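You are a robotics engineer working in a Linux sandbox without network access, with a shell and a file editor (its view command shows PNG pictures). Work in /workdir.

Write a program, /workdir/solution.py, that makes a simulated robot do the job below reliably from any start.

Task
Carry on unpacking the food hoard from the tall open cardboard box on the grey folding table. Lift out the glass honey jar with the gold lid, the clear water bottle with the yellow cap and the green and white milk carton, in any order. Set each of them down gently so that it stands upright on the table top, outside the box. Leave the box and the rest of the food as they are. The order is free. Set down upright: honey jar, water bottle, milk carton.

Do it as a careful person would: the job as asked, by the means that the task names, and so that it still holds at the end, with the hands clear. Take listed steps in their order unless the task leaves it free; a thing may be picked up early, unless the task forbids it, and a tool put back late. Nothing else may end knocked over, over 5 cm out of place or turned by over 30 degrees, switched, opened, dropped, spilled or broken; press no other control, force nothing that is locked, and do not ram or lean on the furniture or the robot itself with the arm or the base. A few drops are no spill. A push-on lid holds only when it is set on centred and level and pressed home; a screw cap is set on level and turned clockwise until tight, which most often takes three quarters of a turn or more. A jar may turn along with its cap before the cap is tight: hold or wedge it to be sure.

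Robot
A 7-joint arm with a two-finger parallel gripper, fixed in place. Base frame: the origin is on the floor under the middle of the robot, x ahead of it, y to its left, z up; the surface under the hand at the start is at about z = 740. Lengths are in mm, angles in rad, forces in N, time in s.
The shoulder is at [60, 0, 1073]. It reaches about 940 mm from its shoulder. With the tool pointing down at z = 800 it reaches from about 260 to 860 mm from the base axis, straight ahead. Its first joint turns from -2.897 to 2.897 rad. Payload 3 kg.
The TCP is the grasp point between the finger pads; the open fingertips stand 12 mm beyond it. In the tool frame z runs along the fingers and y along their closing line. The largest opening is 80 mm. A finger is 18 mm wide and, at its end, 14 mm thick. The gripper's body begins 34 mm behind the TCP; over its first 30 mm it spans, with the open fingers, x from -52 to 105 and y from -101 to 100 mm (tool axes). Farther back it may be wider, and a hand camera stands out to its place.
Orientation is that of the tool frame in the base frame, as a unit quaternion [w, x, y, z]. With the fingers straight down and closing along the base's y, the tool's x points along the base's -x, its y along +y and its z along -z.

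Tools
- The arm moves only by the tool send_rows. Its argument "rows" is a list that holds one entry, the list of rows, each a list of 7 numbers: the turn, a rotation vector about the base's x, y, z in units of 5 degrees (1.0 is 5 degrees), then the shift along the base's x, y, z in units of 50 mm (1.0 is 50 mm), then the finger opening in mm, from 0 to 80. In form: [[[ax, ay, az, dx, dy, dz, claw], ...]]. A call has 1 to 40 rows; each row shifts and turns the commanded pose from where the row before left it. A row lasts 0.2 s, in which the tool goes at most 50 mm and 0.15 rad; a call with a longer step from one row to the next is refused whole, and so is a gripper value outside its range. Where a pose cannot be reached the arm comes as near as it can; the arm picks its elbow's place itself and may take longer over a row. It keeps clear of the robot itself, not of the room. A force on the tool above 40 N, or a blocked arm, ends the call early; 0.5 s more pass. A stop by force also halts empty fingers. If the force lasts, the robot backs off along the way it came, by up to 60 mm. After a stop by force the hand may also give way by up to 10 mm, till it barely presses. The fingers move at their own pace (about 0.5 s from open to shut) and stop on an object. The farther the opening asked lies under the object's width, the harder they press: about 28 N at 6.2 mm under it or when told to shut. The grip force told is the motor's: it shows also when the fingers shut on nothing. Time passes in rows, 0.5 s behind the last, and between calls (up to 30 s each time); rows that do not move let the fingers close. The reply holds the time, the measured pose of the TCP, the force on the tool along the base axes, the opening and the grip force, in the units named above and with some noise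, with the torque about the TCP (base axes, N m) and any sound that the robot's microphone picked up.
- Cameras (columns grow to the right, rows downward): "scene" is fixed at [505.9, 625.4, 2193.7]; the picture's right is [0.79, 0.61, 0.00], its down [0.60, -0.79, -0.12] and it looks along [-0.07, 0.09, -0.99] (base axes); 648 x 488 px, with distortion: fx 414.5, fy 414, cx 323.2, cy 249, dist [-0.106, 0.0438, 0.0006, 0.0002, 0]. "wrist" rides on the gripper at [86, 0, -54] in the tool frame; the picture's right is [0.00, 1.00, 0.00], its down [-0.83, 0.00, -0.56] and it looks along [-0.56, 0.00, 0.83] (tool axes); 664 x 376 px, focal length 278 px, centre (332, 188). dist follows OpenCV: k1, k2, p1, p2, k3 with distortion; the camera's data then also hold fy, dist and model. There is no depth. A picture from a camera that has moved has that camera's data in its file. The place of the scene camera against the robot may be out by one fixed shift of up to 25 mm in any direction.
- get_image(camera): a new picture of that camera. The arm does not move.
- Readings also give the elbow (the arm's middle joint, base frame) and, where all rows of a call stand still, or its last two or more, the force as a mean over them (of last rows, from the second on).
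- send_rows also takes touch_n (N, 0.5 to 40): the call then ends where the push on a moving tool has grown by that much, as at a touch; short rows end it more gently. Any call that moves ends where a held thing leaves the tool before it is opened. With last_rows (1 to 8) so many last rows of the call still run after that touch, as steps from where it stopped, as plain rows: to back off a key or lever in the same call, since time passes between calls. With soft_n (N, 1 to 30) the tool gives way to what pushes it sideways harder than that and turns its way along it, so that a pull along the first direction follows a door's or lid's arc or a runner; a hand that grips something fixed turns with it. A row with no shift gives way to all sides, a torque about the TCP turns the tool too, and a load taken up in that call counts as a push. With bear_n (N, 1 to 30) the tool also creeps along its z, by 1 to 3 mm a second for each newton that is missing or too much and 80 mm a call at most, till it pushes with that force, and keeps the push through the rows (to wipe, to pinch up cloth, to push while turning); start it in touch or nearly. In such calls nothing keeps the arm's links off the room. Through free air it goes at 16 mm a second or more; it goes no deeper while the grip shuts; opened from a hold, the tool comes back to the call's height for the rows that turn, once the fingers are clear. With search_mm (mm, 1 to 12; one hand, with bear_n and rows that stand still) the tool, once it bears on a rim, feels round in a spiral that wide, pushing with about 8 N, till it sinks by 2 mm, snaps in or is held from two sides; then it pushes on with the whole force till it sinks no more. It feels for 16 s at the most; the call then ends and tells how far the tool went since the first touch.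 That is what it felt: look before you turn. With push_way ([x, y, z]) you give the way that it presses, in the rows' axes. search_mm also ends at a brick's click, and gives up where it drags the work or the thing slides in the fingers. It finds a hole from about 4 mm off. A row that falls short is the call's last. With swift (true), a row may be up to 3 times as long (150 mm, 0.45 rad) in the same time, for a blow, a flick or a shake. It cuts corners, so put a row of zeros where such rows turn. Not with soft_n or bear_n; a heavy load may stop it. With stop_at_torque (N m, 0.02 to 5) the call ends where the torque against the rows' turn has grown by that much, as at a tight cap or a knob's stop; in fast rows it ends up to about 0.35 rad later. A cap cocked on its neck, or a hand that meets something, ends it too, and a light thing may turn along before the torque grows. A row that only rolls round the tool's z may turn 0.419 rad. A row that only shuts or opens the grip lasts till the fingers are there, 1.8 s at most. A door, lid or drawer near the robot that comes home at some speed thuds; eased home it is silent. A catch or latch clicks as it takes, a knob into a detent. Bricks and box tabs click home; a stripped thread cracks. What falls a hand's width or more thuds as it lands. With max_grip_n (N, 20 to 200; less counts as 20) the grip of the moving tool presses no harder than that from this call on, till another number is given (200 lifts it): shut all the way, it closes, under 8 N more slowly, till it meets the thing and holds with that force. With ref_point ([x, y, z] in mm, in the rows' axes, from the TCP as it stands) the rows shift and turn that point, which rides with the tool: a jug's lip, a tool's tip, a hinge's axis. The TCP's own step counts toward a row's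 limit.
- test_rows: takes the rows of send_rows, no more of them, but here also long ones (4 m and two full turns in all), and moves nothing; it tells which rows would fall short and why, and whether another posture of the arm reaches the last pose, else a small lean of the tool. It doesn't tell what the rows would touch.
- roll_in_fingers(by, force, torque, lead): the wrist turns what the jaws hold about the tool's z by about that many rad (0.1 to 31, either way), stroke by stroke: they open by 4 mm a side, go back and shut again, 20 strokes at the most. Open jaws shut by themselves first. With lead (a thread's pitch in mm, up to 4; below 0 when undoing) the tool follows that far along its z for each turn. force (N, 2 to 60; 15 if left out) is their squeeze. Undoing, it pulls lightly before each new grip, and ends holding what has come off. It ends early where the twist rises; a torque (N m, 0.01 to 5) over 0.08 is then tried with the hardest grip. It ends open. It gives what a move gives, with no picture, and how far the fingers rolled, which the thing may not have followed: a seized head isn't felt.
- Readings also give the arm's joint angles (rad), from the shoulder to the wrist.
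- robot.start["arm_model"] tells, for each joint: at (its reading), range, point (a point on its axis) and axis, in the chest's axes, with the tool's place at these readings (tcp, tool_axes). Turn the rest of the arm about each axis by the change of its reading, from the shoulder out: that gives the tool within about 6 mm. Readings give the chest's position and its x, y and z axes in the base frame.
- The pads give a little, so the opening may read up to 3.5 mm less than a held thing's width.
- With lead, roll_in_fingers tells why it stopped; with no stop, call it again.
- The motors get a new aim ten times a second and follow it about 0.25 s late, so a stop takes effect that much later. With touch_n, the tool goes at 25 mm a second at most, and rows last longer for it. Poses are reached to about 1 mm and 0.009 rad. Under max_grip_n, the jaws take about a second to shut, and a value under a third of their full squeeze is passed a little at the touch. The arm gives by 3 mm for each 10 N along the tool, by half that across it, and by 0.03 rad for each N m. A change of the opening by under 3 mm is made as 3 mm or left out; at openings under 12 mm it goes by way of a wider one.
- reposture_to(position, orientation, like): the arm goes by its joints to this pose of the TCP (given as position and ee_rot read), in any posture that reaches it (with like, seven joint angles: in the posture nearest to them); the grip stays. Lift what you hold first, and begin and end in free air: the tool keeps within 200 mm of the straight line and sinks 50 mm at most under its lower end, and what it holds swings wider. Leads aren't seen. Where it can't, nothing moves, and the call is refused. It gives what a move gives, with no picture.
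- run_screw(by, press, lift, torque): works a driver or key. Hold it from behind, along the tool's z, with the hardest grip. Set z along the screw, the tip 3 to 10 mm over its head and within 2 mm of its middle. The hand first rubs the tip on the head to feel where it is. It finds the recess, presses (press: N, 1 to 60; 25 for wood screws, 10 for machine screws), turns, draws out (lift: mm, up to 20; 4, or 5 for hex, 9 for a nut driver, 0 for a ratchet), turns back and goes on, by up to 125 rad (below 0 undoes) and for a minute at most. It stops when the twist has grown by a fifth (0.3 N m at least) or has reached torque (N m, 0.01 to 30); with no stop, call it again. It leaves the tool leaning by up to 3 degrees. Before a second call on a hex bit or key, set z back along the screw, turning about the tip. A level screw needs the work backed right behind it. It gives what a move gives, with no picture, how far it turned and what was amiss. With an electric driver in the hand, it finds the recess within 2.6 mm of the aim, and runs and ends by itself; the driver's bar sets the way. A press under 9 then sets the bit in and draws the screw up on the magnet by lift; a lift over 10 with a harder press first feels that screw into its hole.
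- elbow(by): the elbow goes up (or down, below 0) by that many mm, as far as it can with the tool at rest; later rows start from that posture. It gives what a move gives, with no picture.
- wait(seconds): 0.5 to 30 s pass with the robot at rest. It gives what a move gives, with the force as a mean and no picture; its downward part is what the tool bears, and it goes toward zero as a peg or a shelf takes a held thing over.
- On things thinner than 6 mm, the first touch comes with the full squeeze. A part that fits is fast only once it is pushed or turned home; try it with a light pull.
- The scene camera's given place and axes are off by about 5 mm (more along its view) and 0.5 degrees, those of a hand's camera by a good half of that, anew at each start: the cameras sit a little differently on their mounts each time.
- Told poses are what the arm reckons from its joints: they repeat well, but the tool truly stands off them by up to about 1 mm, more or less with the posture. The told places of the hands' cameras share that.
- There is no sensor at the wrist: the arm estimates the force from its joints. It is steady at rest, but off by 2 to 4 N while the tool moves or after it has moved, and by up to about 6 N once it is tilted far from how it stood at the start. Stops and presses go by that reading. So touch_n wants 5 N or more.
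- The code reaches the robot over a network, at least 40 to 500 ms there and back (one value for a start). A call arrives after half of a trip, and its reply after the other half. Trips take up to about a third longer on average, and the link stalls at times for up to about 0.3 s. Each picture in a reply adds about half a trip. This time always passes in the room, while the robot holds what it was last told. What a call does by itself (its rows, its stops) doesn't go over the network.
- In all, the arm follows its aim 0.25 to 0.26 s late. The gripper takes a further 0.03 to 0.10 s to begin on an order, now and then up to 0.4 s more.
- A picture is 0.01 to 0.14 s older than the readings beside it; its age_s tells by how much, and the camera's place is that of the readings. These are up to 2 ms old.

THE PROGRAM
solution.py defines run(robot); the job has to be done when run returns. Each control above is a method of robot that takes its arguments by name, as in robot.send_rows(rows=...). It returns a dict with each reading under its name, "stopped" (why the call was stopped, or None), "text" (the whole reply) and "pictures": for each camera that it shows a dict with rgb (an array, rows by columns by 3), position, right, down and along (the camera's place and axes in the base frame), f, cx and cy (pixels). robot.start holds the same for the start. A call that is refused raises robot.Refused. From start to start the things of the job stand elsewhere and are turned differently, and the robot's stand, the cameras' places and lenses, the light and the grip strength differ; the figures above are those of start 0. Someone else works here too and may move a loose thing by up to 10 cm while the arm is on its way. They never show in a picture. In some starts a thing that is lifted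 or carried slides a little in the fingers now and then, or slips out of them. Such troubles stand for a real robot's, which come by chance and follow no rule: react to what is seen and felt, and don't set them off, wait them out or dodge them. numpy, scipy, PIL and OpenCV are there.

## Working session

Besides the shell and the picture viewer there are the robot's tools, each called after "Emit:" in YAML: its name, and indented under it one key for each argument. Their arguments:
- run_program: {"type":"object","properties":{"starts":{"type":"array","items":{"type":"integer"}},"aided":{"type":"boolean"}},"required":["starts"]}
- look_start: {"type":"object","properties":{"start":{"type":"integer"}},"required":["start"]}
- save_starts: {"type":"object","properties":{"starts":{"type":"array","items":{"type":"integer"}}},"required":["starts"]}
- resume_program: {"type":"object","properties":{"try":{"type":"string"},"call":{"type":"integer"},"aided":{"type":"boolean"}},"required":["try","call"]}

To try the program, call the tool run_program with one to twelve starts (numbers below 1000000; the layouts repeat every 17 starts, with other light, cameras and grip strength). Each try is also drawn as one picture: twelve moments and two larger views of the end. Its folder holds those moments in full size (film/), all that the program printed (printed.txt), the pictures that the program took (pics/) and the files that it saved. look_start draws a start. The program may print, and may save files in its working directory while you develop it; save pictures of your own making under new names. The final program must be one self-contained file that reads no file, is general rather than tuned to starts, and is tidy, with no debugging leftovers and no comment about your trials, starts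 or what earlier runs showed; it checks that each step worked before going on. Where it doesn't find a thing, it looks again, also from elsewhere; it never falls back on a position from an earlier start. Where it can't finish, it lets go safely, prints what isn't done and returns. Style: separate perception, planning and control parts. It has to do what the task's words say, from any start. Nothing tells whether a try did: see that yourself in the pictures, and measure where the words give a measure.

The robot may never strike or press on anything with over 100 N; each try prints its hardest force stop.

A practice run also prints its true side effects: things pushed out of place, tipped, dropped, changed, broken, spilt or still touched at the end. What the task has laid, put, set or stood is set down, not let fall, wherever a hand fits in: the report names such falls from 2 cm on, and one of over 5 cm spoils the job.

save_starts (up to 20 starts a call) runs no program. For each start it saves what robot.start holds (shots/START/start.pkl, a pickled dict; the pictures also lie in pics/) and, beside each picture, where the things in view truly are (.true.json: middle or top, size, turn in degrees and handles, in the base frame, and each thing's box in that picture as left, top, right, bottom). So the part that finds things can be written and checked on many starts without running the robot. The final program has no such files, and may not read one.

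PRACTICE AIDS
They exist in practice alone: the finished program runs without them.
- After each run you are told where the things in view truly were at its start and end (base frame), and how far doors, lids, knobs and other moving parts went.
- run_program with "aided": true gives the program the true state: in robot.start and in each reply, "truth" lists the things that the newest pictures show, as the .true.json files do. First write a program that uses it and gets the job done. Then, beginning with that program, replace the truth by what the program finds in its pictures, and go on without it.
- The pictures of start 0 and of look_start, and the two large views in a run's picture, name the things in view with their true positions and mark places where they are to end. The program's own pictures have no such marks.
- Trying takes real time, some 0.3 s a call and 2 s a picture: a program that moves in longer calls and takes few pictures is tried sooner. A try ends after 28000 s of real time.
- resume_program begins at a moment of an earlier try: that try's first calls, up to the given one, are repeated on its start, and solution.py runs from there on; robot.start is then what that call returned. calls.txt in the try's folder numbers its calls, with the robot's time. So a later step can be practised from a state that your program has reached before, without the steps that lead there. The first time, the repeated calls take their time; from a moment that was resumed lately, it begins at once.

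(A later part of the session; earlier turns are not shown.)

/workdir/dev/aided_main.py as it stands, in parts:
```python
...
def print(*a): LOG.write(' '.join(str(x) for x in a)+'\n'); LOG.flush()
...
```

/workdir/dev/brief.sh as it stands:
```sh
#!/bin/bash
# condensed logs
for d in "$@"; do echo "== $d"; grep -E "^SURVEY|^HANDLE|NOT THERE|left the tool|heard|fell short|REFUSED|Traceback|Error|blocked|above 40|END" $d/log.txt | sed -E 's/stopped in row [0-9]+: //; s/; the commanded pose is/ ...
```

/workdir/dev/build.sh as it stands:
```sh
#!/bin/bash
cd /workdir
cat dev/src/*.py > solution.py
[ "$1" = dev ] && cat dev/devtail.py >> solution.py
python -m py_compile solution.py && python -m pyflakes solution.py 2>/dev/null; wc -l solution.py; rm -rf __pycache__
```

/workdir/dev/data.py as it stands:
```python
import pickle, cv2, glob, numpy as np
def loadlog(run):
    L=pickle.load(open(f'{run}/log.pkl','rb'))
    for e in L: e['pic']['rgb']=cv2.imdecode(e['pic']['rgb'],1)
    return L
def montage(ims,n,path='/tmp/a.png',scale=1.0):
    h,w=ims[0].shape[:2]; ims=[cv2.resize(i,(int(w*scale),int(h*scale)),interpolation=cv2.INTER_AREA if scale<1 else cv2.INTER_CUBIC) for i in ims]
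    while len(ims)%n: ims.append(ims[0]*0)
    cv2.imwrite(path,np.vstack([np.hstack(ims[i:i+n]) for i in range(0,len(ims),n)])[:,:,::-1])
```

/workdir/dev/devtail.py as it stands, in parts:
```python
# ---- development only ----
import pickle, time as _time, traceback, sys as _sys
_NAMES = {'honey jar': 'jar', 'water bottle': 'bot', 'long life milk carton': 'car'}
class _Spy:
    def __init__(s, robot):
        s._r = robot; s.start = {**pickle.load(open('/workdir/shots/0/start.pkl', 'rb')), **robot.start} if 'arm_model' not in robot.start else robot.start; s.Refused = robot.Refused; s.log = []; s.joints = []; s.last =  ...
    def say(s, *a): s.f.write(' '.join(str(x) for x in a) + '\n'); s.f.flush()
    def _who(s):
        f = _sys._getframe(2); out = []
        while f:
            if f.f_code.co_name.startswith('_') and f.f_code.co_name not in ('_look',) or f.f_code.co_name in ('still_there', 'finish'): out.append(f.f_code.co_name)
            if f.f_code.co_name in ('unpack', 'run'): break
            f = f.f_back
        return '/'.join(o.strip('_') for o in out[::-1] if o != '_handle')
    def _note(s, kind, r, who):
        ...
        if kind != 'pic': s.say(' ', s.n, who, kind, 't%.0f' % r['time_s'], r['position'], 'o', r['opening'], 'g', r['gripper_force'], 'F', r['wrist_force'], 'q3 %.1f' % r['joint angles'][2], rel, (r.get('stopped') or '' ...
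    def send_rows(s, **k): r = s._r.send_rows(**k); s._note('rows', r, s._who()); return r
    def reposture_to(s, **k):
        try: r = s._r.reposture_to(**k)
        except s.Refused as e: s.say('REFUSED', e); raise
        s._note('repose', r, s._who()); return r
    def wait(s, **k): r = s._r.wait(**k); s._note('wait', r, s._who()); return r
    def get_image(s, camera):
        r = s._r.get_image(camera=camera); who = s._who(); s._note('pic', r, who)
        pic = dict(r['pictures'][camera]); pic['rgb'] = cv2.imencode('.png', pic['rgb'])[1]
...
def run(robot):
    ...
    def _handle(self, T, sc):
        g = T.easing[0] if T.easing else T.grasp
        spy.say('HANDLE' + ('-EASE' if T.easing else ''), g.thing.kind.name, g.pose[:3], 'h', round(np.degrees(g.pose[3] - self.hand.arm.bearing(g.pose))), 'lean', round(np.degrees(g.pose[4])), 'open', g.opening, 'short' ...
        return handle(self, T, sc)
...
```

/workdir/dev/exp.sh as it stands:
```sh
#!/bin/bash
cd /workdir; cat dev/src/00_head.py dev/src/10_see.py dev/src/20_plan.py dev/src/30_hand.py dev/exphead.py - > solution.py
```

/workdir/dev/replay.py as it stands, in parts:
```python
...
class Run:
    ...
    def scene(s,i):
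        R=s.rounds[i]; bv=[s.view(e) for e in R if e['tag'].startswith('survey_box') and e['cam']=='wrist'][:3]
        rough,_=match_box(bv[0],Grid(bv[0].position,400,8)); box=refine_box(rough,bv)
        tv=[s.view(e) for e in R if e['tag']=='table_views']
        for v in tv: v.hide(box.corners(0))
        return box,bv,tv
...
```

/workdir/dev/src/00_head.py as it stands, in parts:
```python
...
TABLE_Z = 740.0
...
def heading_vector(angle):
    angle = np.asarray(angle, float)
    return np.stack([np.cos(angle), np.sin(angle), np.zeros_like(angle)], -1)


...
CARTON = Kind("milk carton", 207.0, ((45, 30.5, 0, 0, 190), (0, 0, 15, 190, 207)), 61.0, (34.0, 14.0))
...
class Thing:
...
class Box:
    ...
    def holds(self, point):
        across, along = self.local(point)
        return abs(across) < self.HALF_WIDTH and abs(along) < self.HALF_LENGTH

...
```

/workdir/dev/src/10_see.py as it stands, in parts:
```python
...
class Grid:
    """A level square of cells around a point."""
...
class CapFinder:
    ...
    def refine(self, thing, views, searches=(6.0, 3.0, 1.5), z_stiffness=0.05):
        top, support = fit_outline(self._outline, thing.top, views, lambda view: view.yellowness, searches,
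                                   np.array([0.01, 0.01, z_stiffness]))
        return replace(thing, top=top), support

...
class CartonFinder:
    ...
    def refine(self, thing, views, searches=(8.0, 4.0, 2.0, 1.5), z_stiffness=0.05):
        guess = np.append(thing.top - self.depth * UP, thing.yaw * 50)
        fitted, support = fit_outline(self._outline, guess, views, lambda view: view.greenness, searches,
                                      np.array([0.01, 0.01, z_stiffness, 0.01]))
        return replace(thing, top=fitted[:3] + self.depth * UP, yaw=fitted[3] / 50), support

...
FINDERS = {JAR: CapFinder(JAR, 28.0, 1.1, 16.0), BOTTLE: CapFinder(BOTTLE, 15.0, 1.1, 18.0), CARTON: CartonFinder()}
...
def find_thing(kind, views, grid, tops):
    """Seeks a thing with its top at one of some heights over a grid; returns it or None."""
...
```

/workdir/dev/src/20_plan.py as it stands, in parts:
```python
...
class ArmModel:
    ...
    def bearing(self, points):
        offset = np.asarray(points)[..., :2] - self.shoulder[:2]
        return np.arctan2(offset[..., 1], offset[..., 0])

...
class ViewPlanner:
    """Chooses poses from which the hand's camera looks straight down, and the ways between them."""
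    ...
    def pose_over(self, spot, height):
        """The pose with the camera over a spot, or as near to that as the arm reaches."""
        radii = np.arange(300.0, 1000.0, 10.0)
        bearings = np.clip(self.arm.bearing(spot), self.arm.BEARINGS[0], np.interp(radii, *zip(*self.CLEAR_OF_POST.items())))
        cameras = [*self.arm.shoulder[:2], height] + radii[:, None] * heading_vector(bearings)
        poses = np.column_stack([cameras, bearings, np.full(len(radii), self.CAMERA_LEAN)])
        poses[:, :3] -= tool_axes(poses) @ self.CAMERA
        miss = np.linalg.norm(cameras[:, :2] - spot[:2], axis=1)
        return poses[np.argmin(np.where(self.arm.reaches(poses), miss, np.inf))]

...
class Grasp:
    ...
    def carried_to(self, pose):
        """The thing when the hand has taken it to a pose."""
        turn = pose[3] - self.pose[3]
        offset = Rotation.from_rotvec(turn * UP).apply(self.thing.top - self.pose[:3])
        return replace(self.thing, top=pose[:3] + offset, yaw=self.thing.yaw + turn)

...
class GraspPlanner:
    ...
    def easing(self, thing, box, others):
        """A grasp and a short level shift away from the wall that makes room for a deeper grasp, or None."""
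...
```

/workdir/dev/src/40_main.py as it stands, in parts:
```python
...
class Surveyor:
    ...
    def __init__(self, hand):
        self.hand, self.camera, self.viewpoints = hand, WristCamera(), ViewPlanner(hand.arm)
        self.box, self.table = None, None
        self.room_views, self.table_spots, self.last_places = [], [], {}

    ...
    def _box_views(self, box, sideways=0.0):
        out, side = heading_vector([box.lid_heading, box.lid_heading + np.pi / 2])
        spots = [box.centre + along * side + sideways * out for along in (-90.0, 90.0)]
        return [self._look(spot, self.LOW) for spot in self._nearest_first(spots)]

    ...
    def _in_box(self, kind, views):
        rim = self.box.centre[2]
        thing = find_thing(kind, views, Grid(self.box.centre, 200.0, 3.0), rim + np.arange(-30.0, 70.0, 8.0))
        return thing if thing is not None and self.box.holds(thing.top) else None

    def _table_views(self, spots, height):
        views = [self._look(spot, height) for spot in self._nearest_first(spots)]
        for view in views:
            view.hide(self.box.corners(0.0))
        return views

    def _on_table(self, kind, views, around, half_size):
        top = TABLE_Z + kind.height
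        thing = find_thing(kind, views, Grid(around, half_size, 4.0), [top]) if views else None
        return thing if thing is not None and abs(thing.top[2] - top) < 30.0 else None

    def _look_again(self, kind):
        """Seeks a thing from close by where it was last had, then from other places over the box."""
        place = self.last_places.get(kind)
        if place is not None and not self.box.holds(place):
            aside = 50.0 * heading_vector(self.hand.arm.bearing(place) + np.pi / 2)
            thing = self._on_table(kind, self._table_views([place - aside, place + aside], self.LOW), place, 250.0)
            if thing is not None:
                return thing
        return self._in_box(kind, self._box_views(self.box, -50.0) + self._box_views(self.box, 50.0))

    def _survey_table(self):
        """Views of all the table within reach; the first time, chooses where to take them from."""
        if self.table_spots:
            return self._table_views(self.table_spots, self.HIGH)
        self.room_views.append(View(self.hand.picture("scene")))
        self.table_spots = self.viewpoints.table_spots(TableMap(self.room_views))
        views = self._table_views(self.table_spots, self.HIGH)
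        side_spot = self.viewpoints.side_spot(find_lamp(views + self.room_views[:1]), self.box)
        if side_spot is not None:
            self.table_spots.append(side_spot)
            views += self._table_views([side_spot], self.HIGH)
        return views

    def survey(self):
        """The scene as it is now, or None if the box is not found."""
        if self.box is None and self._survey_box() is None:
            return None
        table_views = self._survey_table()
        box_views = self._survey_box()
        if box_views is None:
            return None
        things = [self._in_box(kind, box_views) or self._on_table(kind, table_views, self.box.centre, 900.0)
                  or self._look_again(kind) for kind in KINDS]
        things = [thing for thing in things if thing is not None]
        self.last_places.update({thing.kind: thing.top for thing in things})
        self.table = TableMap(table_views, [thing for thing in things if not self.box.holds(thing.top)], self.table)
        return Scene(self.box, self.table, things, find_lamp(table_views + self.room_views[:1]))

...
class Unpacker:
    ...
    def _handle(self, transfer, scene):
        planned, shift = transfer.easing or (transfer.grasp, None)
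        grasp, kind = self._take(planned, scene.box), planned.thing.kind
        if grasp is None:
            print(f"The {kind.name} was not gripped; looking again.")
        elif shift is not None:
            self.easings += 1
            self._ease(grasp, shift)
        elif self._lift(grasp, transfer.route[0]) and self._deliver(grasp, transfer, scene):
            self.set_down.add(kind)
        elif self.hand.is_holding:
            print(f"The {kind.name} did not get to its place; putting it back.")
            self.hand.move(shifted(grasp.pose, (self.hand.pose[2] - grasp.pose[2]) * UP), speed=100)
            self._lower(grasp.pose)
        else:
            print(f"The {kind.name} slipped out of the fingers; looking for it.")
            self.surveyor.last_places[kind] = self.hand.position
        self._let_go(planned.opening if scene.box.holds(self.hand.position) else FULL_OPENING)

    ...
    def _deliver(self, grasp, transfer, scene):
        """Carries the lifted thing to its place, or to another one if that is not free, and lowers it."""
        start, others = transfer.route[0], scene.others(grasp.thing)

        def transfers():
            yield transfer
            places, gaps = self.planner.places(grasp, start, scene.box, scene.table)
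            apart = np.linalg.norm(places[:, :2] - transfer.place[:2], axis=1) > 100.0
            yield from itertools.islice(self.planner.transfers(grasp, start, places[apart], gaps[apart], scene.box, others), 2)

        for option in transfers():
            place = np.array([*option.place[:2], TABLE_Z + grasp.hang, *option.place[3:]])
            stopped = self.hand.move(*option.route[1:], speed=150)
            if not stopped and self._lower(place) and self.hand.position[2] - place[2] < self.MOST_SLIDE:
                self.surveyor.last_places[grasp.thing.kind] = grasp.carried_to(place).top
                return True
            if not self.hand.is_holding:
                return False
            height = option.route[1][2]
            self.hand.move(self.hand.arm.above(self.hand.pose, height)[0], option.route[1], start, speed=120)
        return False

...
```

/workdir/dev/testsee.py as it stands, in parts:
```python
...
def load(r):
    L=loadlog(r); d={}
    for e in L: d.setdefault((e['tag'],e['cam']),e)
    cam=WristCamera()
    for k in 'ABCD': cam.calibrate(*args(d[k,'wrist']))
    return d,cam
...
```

Emit:
run_program:
  starts: [236,253,189,55]
  aided: true

```text
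start 236: the program ran to its end; ended at 318 s after 153 calls; force stops 0; side effects: none; picture: runs/027_start236/film.png
truly, at the start (base frame, mm): honey jar middle [-12.0, 778.0, 1011.0], turned -90.0 degrees; folding table top [-155.0, 890.0, 740.0], turned -90.0 degrees; water bottle middle [105.0, 798.0, 960.0], turned -90.0 degrees; long life milk carton middle [174.0, 758.0, 955.0], turned -90.0 degrees; tuck flap middle [51.0, 558.0, 1047.0], turned to 3.0 degrees (shut 0.0, open 90.0); cardboard box lid middle [58.0, 631.0, 1029.0], turned to 180.1 degrees (shut 0.0, open 180.0); lid middle [-12.0, 778.0, 1056.0], turned -90.0 degrees; lid middle [105.0, 798.0, 1063.0], turned -90.0 degrees; lid middle [174.0, 758.0, 1054.0], turned -90.0 degrees; can of kidney beans middle [-13.0, 784.0, 908.0], turned 20.0 degrees; locking tab middle [65.0, 859.0, 1001.0], turned to -0.0 degrees (shut 0.0, open 90.0); locking tongue middle [65.0, 871.0, 1017.0], turned to -6.0 degrees (shut 0.0, open 60.0); tall cardboard box middle [63.0, 773.0, 885.0], turned -90.0 degrees
truly, at the end (base frame, mm): honey jar middle [-282.0, 601.0, 788.0], turned -68.0 degrees; folding table top [-155.0, 890.0, 740.0], turned -90.0 degrees; water bottle middle [-324.0, 760.0, 846.0], turned -61.0 degrees; long life milk carton middle [-402.0, 540.0, 841.0], turned -49.0 degrees; cardboard box lid middle [58.0, 631.0, 1028.0], turned to 180.5 degrees (shut 0.0, open 180.0); locking tongue middle [65.0, 871.0, 1017.0], turned to -6.0 degrees (shut 0.0, open 60.0); locking tab middle [65.0, 859.0, 1001.0], turned to -0.1 degrees (shut 0.0, open 90.0); tuck flap middle [51.0, 558.0, 1046.0], turned to 3.0 degrees (shut 0.0, open 90.0); can of kidney beans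 middle [-13.0, 784.0, 908.0], turned 20.0 degrees; tall cardboard box middle [63.0, 773.0, 885.0], turned -90.0 degrees; trail meal pouch middle [45.0, 773.0, 838.0], turned -90.0 degrees; lid middle [-324.0, 760.0, 950.0], turned -61.0 degrees; can of kidney beans middle [-13.0, 785.0, 798.0], turned -50.0 degrees; can of tomatoes middle [105.0, 798.0, 798.0], turned -90.0 degrees; can of tomatoes middle [174.0, 758.0, 798.0], turned -90.0 degrees
truly, parts that move: tuck flap turns from 0 (shut) to 90 (open) degrees: 3 at the start, 3 to 3 on the way, 3 at the end; cardboard box lid turns from 0 (shut) to 180 (open) degrees: 180.1 at the start, 180.1 to 180.5 on the way, 180.5 at the end; locking tab turns from 0 (shut) to 90 (open) degrees: -0 at the start, -0.1 to -0 on the way, -0.1 at the end; locking tongue turns from 0 (shut) to 60 (open) degrees: -6 at the start, -6 to -6 on the way, -6 at the end
Done: the honey jar, the water bottle and the milk carton stand on the table.

start 253: the program ran to its end; ended at 241 s after 126 calls; force stops 0; side effects: none; picture: runs/027_start253/film.png
truly, at the start (base frame, mm): honey jar middle [-12.0, 778.0, 1011.0], turned -90.0 degrees; folding table top [-155.0, 890.0, 740.0], turned -90.0 degrees; water bottle middle [105.0, 798.0, 960.0], turned -90.0 degrees; long life milk carton middle [174.0, 758.0, 955.0], turned -90.0 degrees; tuck flap middle [51.0, 558.0, 1047.0], turned to 3.0 degrees (shut 0.0, open 90.0)
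truly, at the end (base frame, mm): honey jar middle [-278.0, 583.0, 788.0], turned -70.0 degrees; folding table top [-155.0, 890.0, 740.0], turned -90.0 degrees; water bottle middle [-320.0, 741.0, 846.0], turned -60.0 degrees; long life milk carton middle [-400.0, 519.0, 841.0], turned -48.0 degrees; cardboard box lid middle [57.0, 631.0, 1028.0], turned to 180.6 degrees (shut 0.0, open 180.0); locking tongue middle [65.0, 871.0, 1017.0], turned to -6.0 degrees (shut 0.0, open 60.0); locking tab middle [65.0, 859.0, 1001.0], turned to -0.1 degrees (shut 0.0, open 90.0); tuck flap middle [50.0, 558.0, 1046.0], turned to 3.0 degrees (shut 0.0, open 90.0); can of kidney beans middle [-14.0, 785.0, 908.0], turned 20.0 degrees; tall cardboard box middle [63.0, 773.0, 885.0], turned -90.0 degrees; trail meal pouch middle [44.0, 773.0, 838.0], turned -90.0 degrees; can of tomatoes middle [173.0, 759.0, 798.0], turned -90.0 degrees; can of tomatoes middle [104.0, 799.0, 798.0], turned -90.0 degrees; can of kidney beans middle [-14.0, 785.0, 798.0], turned -50.0 degrees
truly, parts that move: tuck flap turns from 0 (shut) to 90 (open) degrees: 3 at the start, 3 to 3 on the way, 3 at the end; cardboard box lid turns from 0 (shut) to 180 (open) degrees: 180.1 at the start, 180.1 to 180.6 on the way, 180.6 at the end; locking tongue turns from 0 (shut) to 60 (open) degrees: -6 at the start, -6 to -6 on the way, -6 at the end; locking tab turns from 0 (shut) to 90 (open) degrees: -0 at the start, -0.1 to -0 on the way, -0.1 at the end
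Done: the honey jar, the water bottle and the milk carton stand on the table.

start 189: the program ran to its end; ended at 267 s after 153 calls; force stops 0; side effects: none; picture: runs/027_start189/film.png
truly, at the start (base frame, mm): honey jar middle [-12.0, 737.0, 1011.0], turned -90.0 degrees; folding table top [-155.0, 890.0, 740.0], turned -90.0 degrees; water bottle middle [105.0, 757.0, 960.0], turned -90.0 degrees; long life milk carton middle [174.0, 717.0, 955.0], turned -90.0 degrees; tuck flap middle [51.0, 517.0, 1047.0], turned to 3.0 degrees (shut 0.0, open 90.0); cardboard box lid middle [58.0, 590.0, 1029.0], turned to 180.1 degrees (shut 0.0, open 180.0); lid middle [-12.0, 737.0, 1056.0], turned -90.0 degrees; lid middle [105.0, 757.0, 1063.0], turned -90.0 degrees; lid middle [174.0, 717.0, 1054.0], turned -90.0 degrees
truly, at the end (base frame, mm): honey jar middle [-421.0, 560.0, 788.0], turned -100.0 degrees; folding table top [-155.0, 890.0, 740.0], turned -90.0 degrees; water bottle middle [-299.0, 700.0, 846.0], turned -61.0 degrees; long life milk carton middle [-220.0, 461.0, 841.0], turned -104.0 degrees; cardboard box lid middle [58.0, 590.0, 1028.0], turned to 180.4 degrees (shut 0.0, open 180.0); tuck flap middle [51.0, 517.0, 1047.0], turned to 3.0 degrees (shut 0.0, open 90.0); locking tongue middle [65.0, 830.0, 1017.0], turned to -6.0 degrees (shut 0.0, open 60.0); locking tab middle [65.0, 818.0, 1001.0], turned to -0.1 degrees (shut 0.0, open 90.0); can of kidney beans middle [-13.0, 743.0, 908.0], turned 20.0 degrees; tall cardboard box middle [63.0, 732.0, 885.0], turned -90.0 degrees; lid middle [-299.0, 700.0, 950.0], turned -61.0 degrees; lid middle [-220.0, 461.0, 941.0], turned -104.0 degrees; trail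 meal pouch middle [45.0, 732.0, 838.0], turned -90.0 degrees; can of tomatoes middle [105.0, 757.0, 798.0], turned -90.0 degrees; can of tomatoes middle [174.0, 717.0, 798.0], turned -90.0 degrees
truly, parts that move: tuck flap turns from 0 (shut) to 90 (open) degrees: 3 at the start, 3 to 3 on the way, 3 at the end; cardboard box lid turns from 0 (shut) to 180 (open) degrees: 180.1 at the start, 180.1 to 180.4 on the way, 180.4 at the end; locking tongue turns from 0 (shut) to 60 (open) degrees: -6 at the start, -6 to -6 on the way, -6 at the end; locking tab turns from 0 (shut) to 90 (open) degrees: -0 at the start, -0.1 to -0 on the way, -0.1 at the end
Not done: not seen upright on the table: milk carton.

start 55: the program ran to its end; ended at 219 s after 116 calls; force stops 0; side effects: none; picture: runs/027_start55/film.png
truly, at the start (base frame, mm): honey jar middle [406.0, 592.0, 1011.0], turned -135.0 degrees; folding table top [555.0, 774.0, 740.0], turned -135.0 degrees; water bottle middle [503.0, 523.0, 960.0], turned -135.0 degrees; long life milk carton middle [523.0, 446.0, 955.0], turned -135.0 degrees; tuck flap middle [295.0, 391.0, 1047.0], turned to 3.0 degrees (shut 0.0, open 90.0); cardboard box lid middle [351.0, 438.0, 1029.0], turned to 180.1 degrees (shut 0.0, open 180.0)
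truly, at the end (base frame, mm): honey jar middle [78.0, 681.0, 788.0], turned -121.0 degrees; folding table top [555.0, 774.0, 740.0], turned -135.0 degrees; water bottle middle [60.0, 527.0, 846.0], turned -140.0 degrees; long life milk carton middle [219.0, 761.0, 841.0], turned -147.0 degrees; cardboard box lid middle [351.0, 438.0, 1028.0], turned to 180.4 degrees (shut 0.0, open 180.0); locking tongue middle [526.0, 602.0, 1017.0], turned to -6.0 degrees (shut 0.0, open 60.0); locking tab middle [518.0, 594.0, 1001.0], turned to -0.1 degrees (shut 0.0, open 90.0); tuck flap middle [295.0, 391.0, 1047.0], turned to 3.0 degrees (shut 0.0, open 90.0); can of kidney beans middle [409.0, 597.0, 908.0], turned -25.0 degrees; tall cardboard box middle [455.0, 535.0, 885.0], turned -135.0 degrees; trail meal pouch middle [442.0, 548.0, 838.0], turned -135.0 degrees; can of tomatoes middle [523.0, 446.0, 798.0], turned -135.0 degrees; can of tomatoes middle [503.0, 523.0, 798.0], turned -135.0 degrees; can of kidney beans middle [410.0, 597.0, 798.0], turned -95.0 degrees
truly, parts that move: tuck flap turns from 0 (shut) to 90 (open) degrees: 3 at the start, 3 to 3 on the way, 3 at the end; cardboard box lid turns from 0 (shut) to 180 (open) degrees: 180.1 at the start, 180.1 to 180.4 on the way, 180.4 at the end; locking tongue turns from 0 (shut) to 60 (open) degrees: -6 at the start, -6 to -6 on the way, -6 at the end; locking tab turns from 0 (shut) to 90 (open) degrees: -0 at the start, -0.1 to -0 on the way, -0.1 at the end
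Done: the honey jar, the water bottle and the milk carton stand on the table.
```

```bash
cd /workdir; dev/brief.sh runs/027_start{236,253,189} | cut -c1-170; cat > /tmp/q.py <<'E'
import sys; sys.path.insert(0,'dev')
from replay import *
L=loadlog('runs/027_start189')
tv=[e for e in L if 'table_views' in e['tag']][-6:]
for e in tv: print(e['tag'],e['position'])
montage([e['pic']['rgb'] for e in tv],2)
E
python /tmp/q.py
```

```text
== runs/027_start236
REFUSED it found no way there; nothing moved
REFUSED it found no way there; nothing moved
SURVEY t48 ('in', ['jar [-1.4  0.7 -1.1]', 'bot [-1.2  1.   0.4]', 'car [ 0.1  0.9 -0.1]'], 'out', [], 4, 'lamp', 0)
HANDLE honey jar [ -13.3  777.9 1038.8] h 0 lean 15 open 80.0 short 5.0 rim False place [-280.   600.   816.9] merit 37
REFUSED it found no way there; nothing moved
REFUSED it found no way there; nothing moved
SURVEY t119 ('in', ['bot [-1.2  1.1  0.5]', 'car [-0.1  0.9  0.1]'], 'out', ['jar [-1.3  1.1 -2.3]'], 4, 'lamp', 0)
HANDLE water bottle [ 103.7  797.6 1053.1] h 0 lean 30 open 42.0 short 3.0 rim False place [-320.   760.   939.6] merit 34
REFUSED it found no way there; nothing moved
REFUSED it found no way there; nothing moved
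SURVEY t191 ('in', ['car [-0.1  0.8  0.1]'], 'out', ['jar [-1.3  1.3 -2.7]', 'bot [ 4.2 -0.1  1.8]'], 4, 'lamp', 0)
HANDLE-EASE milk carton [ 173.9  757.6 1046.8] h 9 lean 25 open 80.0 short 18.0 rim True place [-400.   540.   916.8] merit 38
REFUSED it found no way there; nothing moved
REFUSED it found no way there; nothing moved
SURVEY t248 ('in', ['car [0.2 0.4 0. ]'], 'out', ['jar [-1.   1.4 -2.2]', 'bot [ 4.1 -0.   1.7]'], 4, 'lamp', 0)
HANDLE milk carton [ 159.2  759.4 1029.8] h 7 lean 20 open 72.0 short 1.0 rim False place [-400.   540.   916.8] merit 38
REFUSED it found no way there; nothing moved
SURVEY t317 ('in', [], 'out', ['jar [-1.4  1.3 -2.7]', 'bot [3.1 0.2 0.6]', 'car [ 0.   1.3 -0.4]'], 4, 'lamp', 0)
END t 317.4
== runs/027_start253
SURVEY t34 ('in', ['jar [-1.1  1.  -0.9]', 'bot [-0.7  0.6 -1. ]', 'car [-0.5  0.3 -0.5]'], 'out', [], 3, 'lamp', 0)
HANDLE honey jar [ -13.   778.2 1039. ] h 0 lean 15 open 80.0 short 5.0 rim False place [-280.   580.   816.9] merit 37
SURVEY t88 ('in', ['bot [-0.7  0.6 -1.5]', 'car [-0.3  0.2 -0.9]'], 'out', ['jar [ 8.  -2.8  9.8]'], 3, 'lamp', 0)
HANDLE water bottle [ 104.3  797.1 1051.1] h 0 lean 30 open 42.0 short 3.0 rim False place [-320.   740.   939.6] merit 34
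SURVEY t143 ('in', ['car [-0.3  0.3 -0.9]'], 'out', ['jar [-1.7  1.6 -2.2]', 'bot [ 1.6  1.5 -0.7]'], 3, 'lamp', 0)
HANDLE-EASE milk carton [ 173.7  757.  1045.8] h 8 lean 25 open 80.0 short 18.0 rim True place [-400.   520.   916.8] merit 37
SURVEY t184 ('in', ['car [ 0.2  0.5 -0.8]'], 'out', ['jar [-1.1  1.4 -1.6]', 'bot [ 2.3  1.  -0.7]'], 3, 'lamp', 1)
HANDLE milk carton [ 156.2  757.5 1029. ] h 7 lean 20 open 80.0 short 1.0 rim False place [-400.   520.   916.8] merit 37
SURVEY t241 ('in', [], 'out', ['jar [-1.6  1.6 -2.2]', 'bot [3.  0.8 0.6]', 'car [1.8 2.5 2.8]'], 3, 'lamp', 0)
END t 240.9
== runs/027_start189
REFUSED it found no way there; nothing moved
REFUSED it found no way there; nothing moved
SURVEY t34 ('in', ['jar [-1.4  1.7 -0.3]', 'bot [-0.8  0.5 -0. ]', 'car [-0.3  0.1 -0.1]'], 'out', [], 3, 'lamp', 0)
HANDLE water bottle [ 104.2  756.5 1051.8] h 0 lean 20 open 42.0 short 2.0 rim False place [-300.   700.   938.8] merit 39
REFUSED it found no way there; nothing moved
REFUSED it found no way there; nothing moved
SURVEY t94 ('in', ['jar [-1.6  1.6 -1. ]', 'car [-0.1 -0.  -0.2]'], 'out', ['bot [ 0.3  3.5 -1.8]'], 3, 'lamp', 0)
HANDLE honey jar [ -13.6  738.3 1034. ] h 0 lean 5 open 80.0 short 0.0 rim False place [-420.  560.  812.] merit 47
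REFUSED it found no way there; nothing moved
SURVEY t150 ('in', ['car [-0.2  0.2  0.1]'], 'out', ['jar [-0.8  4.5 -1.1]', 'bot [ 0.1  3.4 -2.6]'], 3, 'lamp', 0)
HANDLE-EASE milk carton [ 173.8  716.5 1044.9] h 8 lean 15 open 80.0 short 16.0 rim True place [-240.  460.  919.] merit 37
REFUSED it found no way there; nothing moved
REFUSED it found no way there; nothing moved
SURVEY t194 ('in', ['car [-0.2  0.4  0.3]'], 'out', ['jar [-1.3  4.  -1.9]', 'bot [4.  3.7 2.8]'], 3, 'lamp', 0)
HANDLE milk carton [ 158.7  716.8 1032.3] h 7 lean 10 open 72.0 short 3.0 rim False place [-220.  460.  919.] merit 37
REFUSED it found no way there; nothing moved
REFUSED it found no way there; nothing moved
SURVEY t267 ('in', [], 'out', ['jar [-0.5  4.3 -0.9]', 'bot [ 0.6  3.4 -1.8]'], 3, 'lamp', 0)
END t 266.7
survey/survey_table/table_views [104.4, 255.6, 1287.1]
survey/survey_table/table_views [-43.0, 792.2, 1286.8]
survey/survey_table/table_views [-27.4, 673.8, 1287.4]
survey/survey_table/table_views [103.9, 255.0, 1287.0]
survey/look_again/table_views [-5.9, 655.5, 1187.1]
survey/look_again/table_views [-27.8, 673.7, 1186.9]
```

View /tmp/a.png

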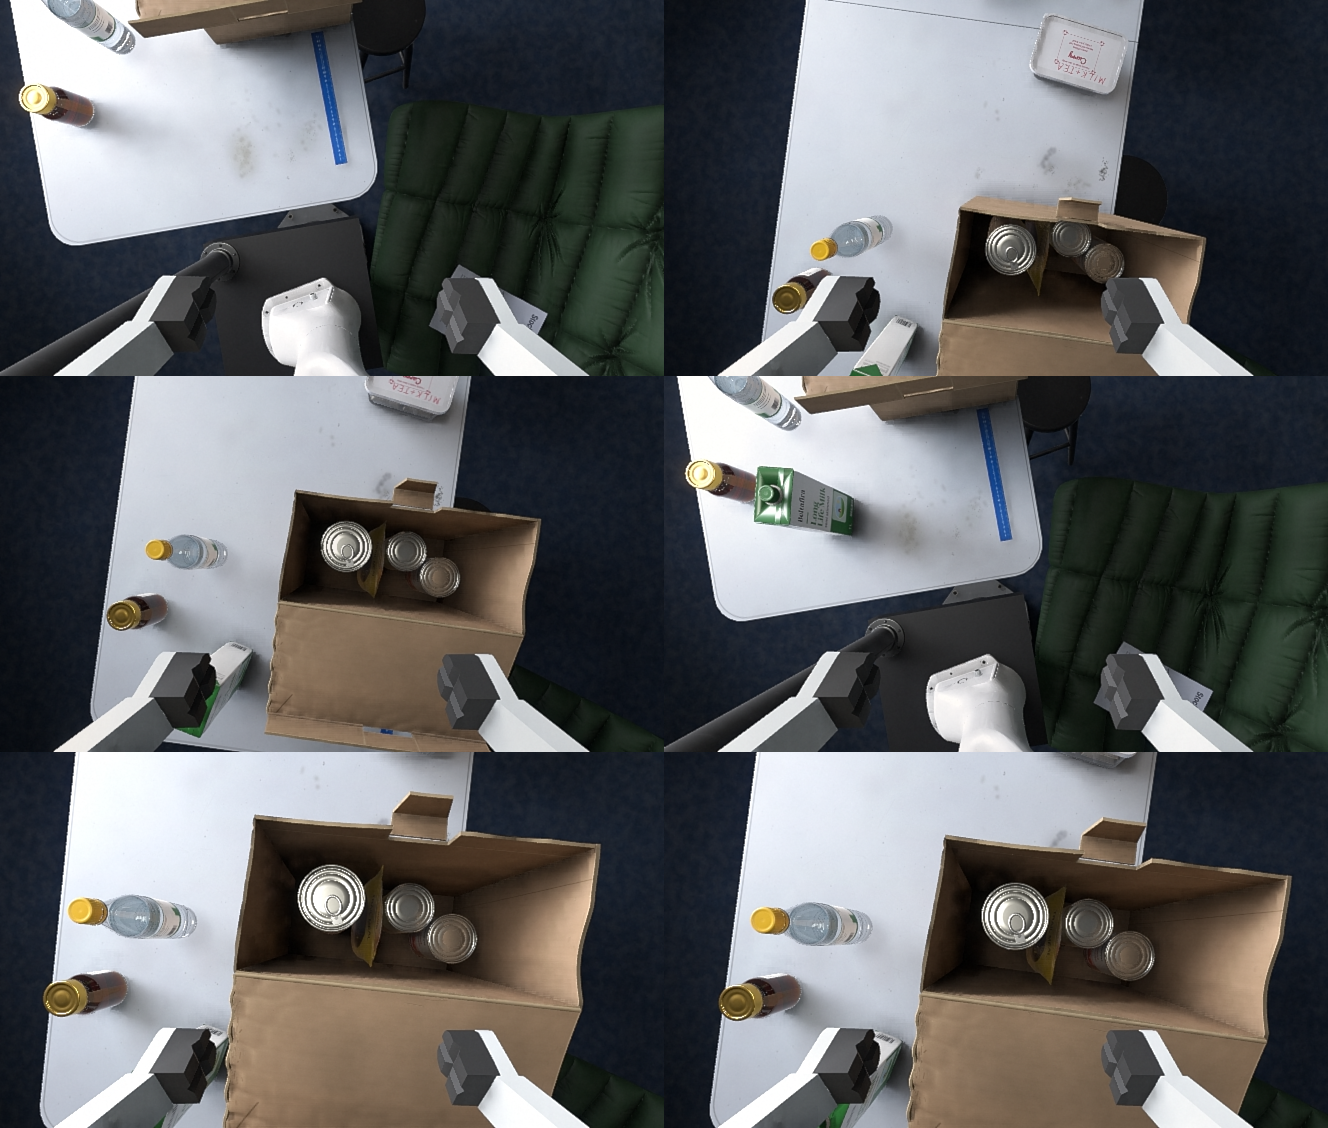

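```bash
cd /workdir; python - <<'E'
p='dev/src/20_plan.py'; s=open(p).read()
s=s.replace("radii = np.arange(300.0, 1000.0, 10.0)","radii = np.arange(420.0, 1000.0, 10.0)")
s=s.replace('''        miss = np.linalg.norm(cameras[:, :2] - spot[:2], axis=1)
''','''        offsets = spot[:2] - cameras[:, :2]
        toward_fingers = np.maximum(-np.sum(offsets * heading_vector(bearings)[:, :2], 1), 0)
        miss = np.hypot(np.linalg.norm(offsets, axis=1), 2.5 * toward_fingers)
''')
open(p,'w').write(s)
E
cat > /tmp/q.py <<'E'
import sys; sys.path.insert(0,'dev')
from replay import *
R=Run('runs/027_start189'); box,bv,tv=R.scene(4)
print(len(tv))
t=Thing(CARTON,np.array([-220,461,947.]),np.radians(-104))
for v in tv: print(FINDERS[CARTON].refine(t,[v]))
print(FINDERS[CARTON].refine(t,tv))
vp=ViewPlanner(R.arm)
for s in ([-220,461],[-400,540],[-300,700],[-400,800],[-300,400],[500,0],[300,300]): print(s,vp.pose_over(np.array(s,float),1380))
E
python /tmp/q.py
```

```text
3
(Thing(kind=Kind(name='milk carton', height=207.0, parts=((45, 30.5, 0, 0, 190), (0, 0, 15, 190, 207)), grip_width=61.0, grip_depths=(34.0, 14.0)), top=array([-220.,  461.,  947.]), yaw=np.float64(-1.8151424220741028)), 0.0)
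(Thing(kind=Kind(name='milk carton', height=207.0, parts=((45, 30.5, 0, 0, 190), (0, 0, 15, 190, 207)), grip_width=61.0, grip_depths=(34.0, 14.0)), top=array([-220.,  461.,  947.]), yaw=np.float64(-1.8151424220741028)), 0.0)
(Thing(kind=Kind(name='milk carton', height=207.0, parts=((45, 30.5, 0, 0, 190), (0, 0, 15, 190, 207)), grip_width=61.0, grip_depths=(34.0, 14.0)), top=array([-223.7,  466.1,  939.8]), yaw=np.float64(-1.8168853096161794)), np.float64(1.0))
(Thing(kind=Kind(name='milk carton', height=207.0, parts=((45, 30.5, 0, 0, 190), (0, 0, 15, 190, 207)), grip_width=61.0, grip_depths=(34.0, 14.0)), top=array([-223.7,  466.1,  939.8]), yaw=np.float64(-1.8168853096161794)), np.float64(1.0))
[-220, 461] [ 124.3  373.3 1287.1    1.4    0.6]
[-400, 540] [ -16.3  664.4 1287.1    1.7    0.6]
[-300, 700] [ -30.1  693.  1287.1    1.7    0.6]
[-400, 800] [ -43.   792.1 1287.1    1.7    0.6]
[-300, 400] [ 124.3  373.3 1287.1    1.4    0.6]
[500, 0] [ 458.8   -0.  1287.1    0.     0.6]
[300, 300] [ 296.6  295.8 1287.1    0.9    0.6]
```

```bash
cd /workdir; python - <<'E'
p='dev/src/40_main.py'; s=open(p).read()
s=s.replace("self.room_views, self.table_spots, self.last_places = [], [], {}","self.room_views, self.table_spots = [], []\n        self.last_known = {}     # for each kind, the thing as it was last seen or held")
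a=s.index('    def _on_table('); b=s.index('    def _survey_table(')
s=s[:a]+'''    def _on_table(self, kind, views, around, half_size):
        """Seeks a standing thing, first in its last known place."""
        top, last = TABLE_Z + kind.height, self.last_known.get(kind)
        if last is not None and abs(last.top[2] - top) < 30.0:
            thing, support = FINDERS[kind].refine(last, views, z_stiffness=0.2)
            if support > 0.7 and abs(thing.top[2] - top) < 15.0:
                return thing
        thing = find_thing(kind, views, Grid(around, half_size, 4.0), [top]) if views else None
        return thing if thing is not None and abs(thing.top[2] - top) < 30.0 else None

    def _look_again(self, kind):
        """Seeks a thing from close by where it was last had, then from other places over the box."""
        last = self.last_known.get(kind)
        if last is not None and not self.box.holds(last.top):
            aside = 50.0 * heading_vector(self.hand.arm.bearing(last.top) + np.pi / 2)
            thing = self._on_table(kind, self._table_views([last.top - aside, last.top + aside], self.LOW), last.top, 250.0)
            if thing is not None:
                return thing
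        return self._in_box(kind, self._box_views(self.box, -50.0) + self._box_views(self.box, 50.0))

'''+s[b:]
s=s.replace('''        self.last_places.update({thing.kind: thing.top for thing in things})
''','''        self.last_known.update({thing.kind: thing for thing in things})
''')
s=s.replace("self.surveyor.last_places[kind] = self.hand.position","self.surveyor.last_known[kind] = grasp.carried_to(self.hand.pose)")
s=s.replace("self.surveyor.last_places[grasp.thing.kind] = grasp.carried_to(place).top","self.surveyor.last_known[grasp.thing.kind] = grasp.carried_to(place)")
open(p,'w').write(s)
p='dev/devtail.py'; s=open(p).read()
s=s.replace("    def send_rows(s, **k): r = s._r.send_rows(**k); s._note('rows', r, s._who()); return r\n","""    def send_rows(s, **k):
        who = s._who()
        if who == 'deliver' and s.kind in s.drops and len(k['rows'][0]) > 8:
            s.drops.remove(s.kind); rows = k['rows'][0]; i = int(len(rows) * s.rng.uniform(*s.cfg['part']))
            r = s._r.send_rows(rows=[rows[:i] + [rows[i][:6] + [80]] + [[0] * 6 + [80]] * 3 + [[0] * 7] * 4]); r['stopped'] = 'FORCED: the held thing left the tool'
        else: r = s._r.send_rows(**k)
        s._note('rows', r, who); return r
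""")
s=s.replace("s.log = []; s.joints = [];","s.log = []; s.joints = []; s.cfg = json.load(open('/workdir/dev/drop.json')); s.rng = np.random.default_rng(int(abs(robot.start['position'][0]) * 10)); s.drops = list(s.rng.permutation(s.cfg['kinds'])[:s.cfg['n']]); s.kind = None;")
s=s.replace("import pickle, time","import json, pickle, time")
s=s.replace("        g = T.easing[0] if T.easing else T.grasp\n","        g = T.easing[0] if T.easing else T.grasp; spy.kind = g.thing.kind.name\n")
open(p,'w').write(s)
E
echo '{"kinds":["honey jar","water bottle","milk carton"],"n":3,"part":[0.4,0.8]}' > dev/drop.json; dev/build.sh dev
```

```text
1463 solution.py
```

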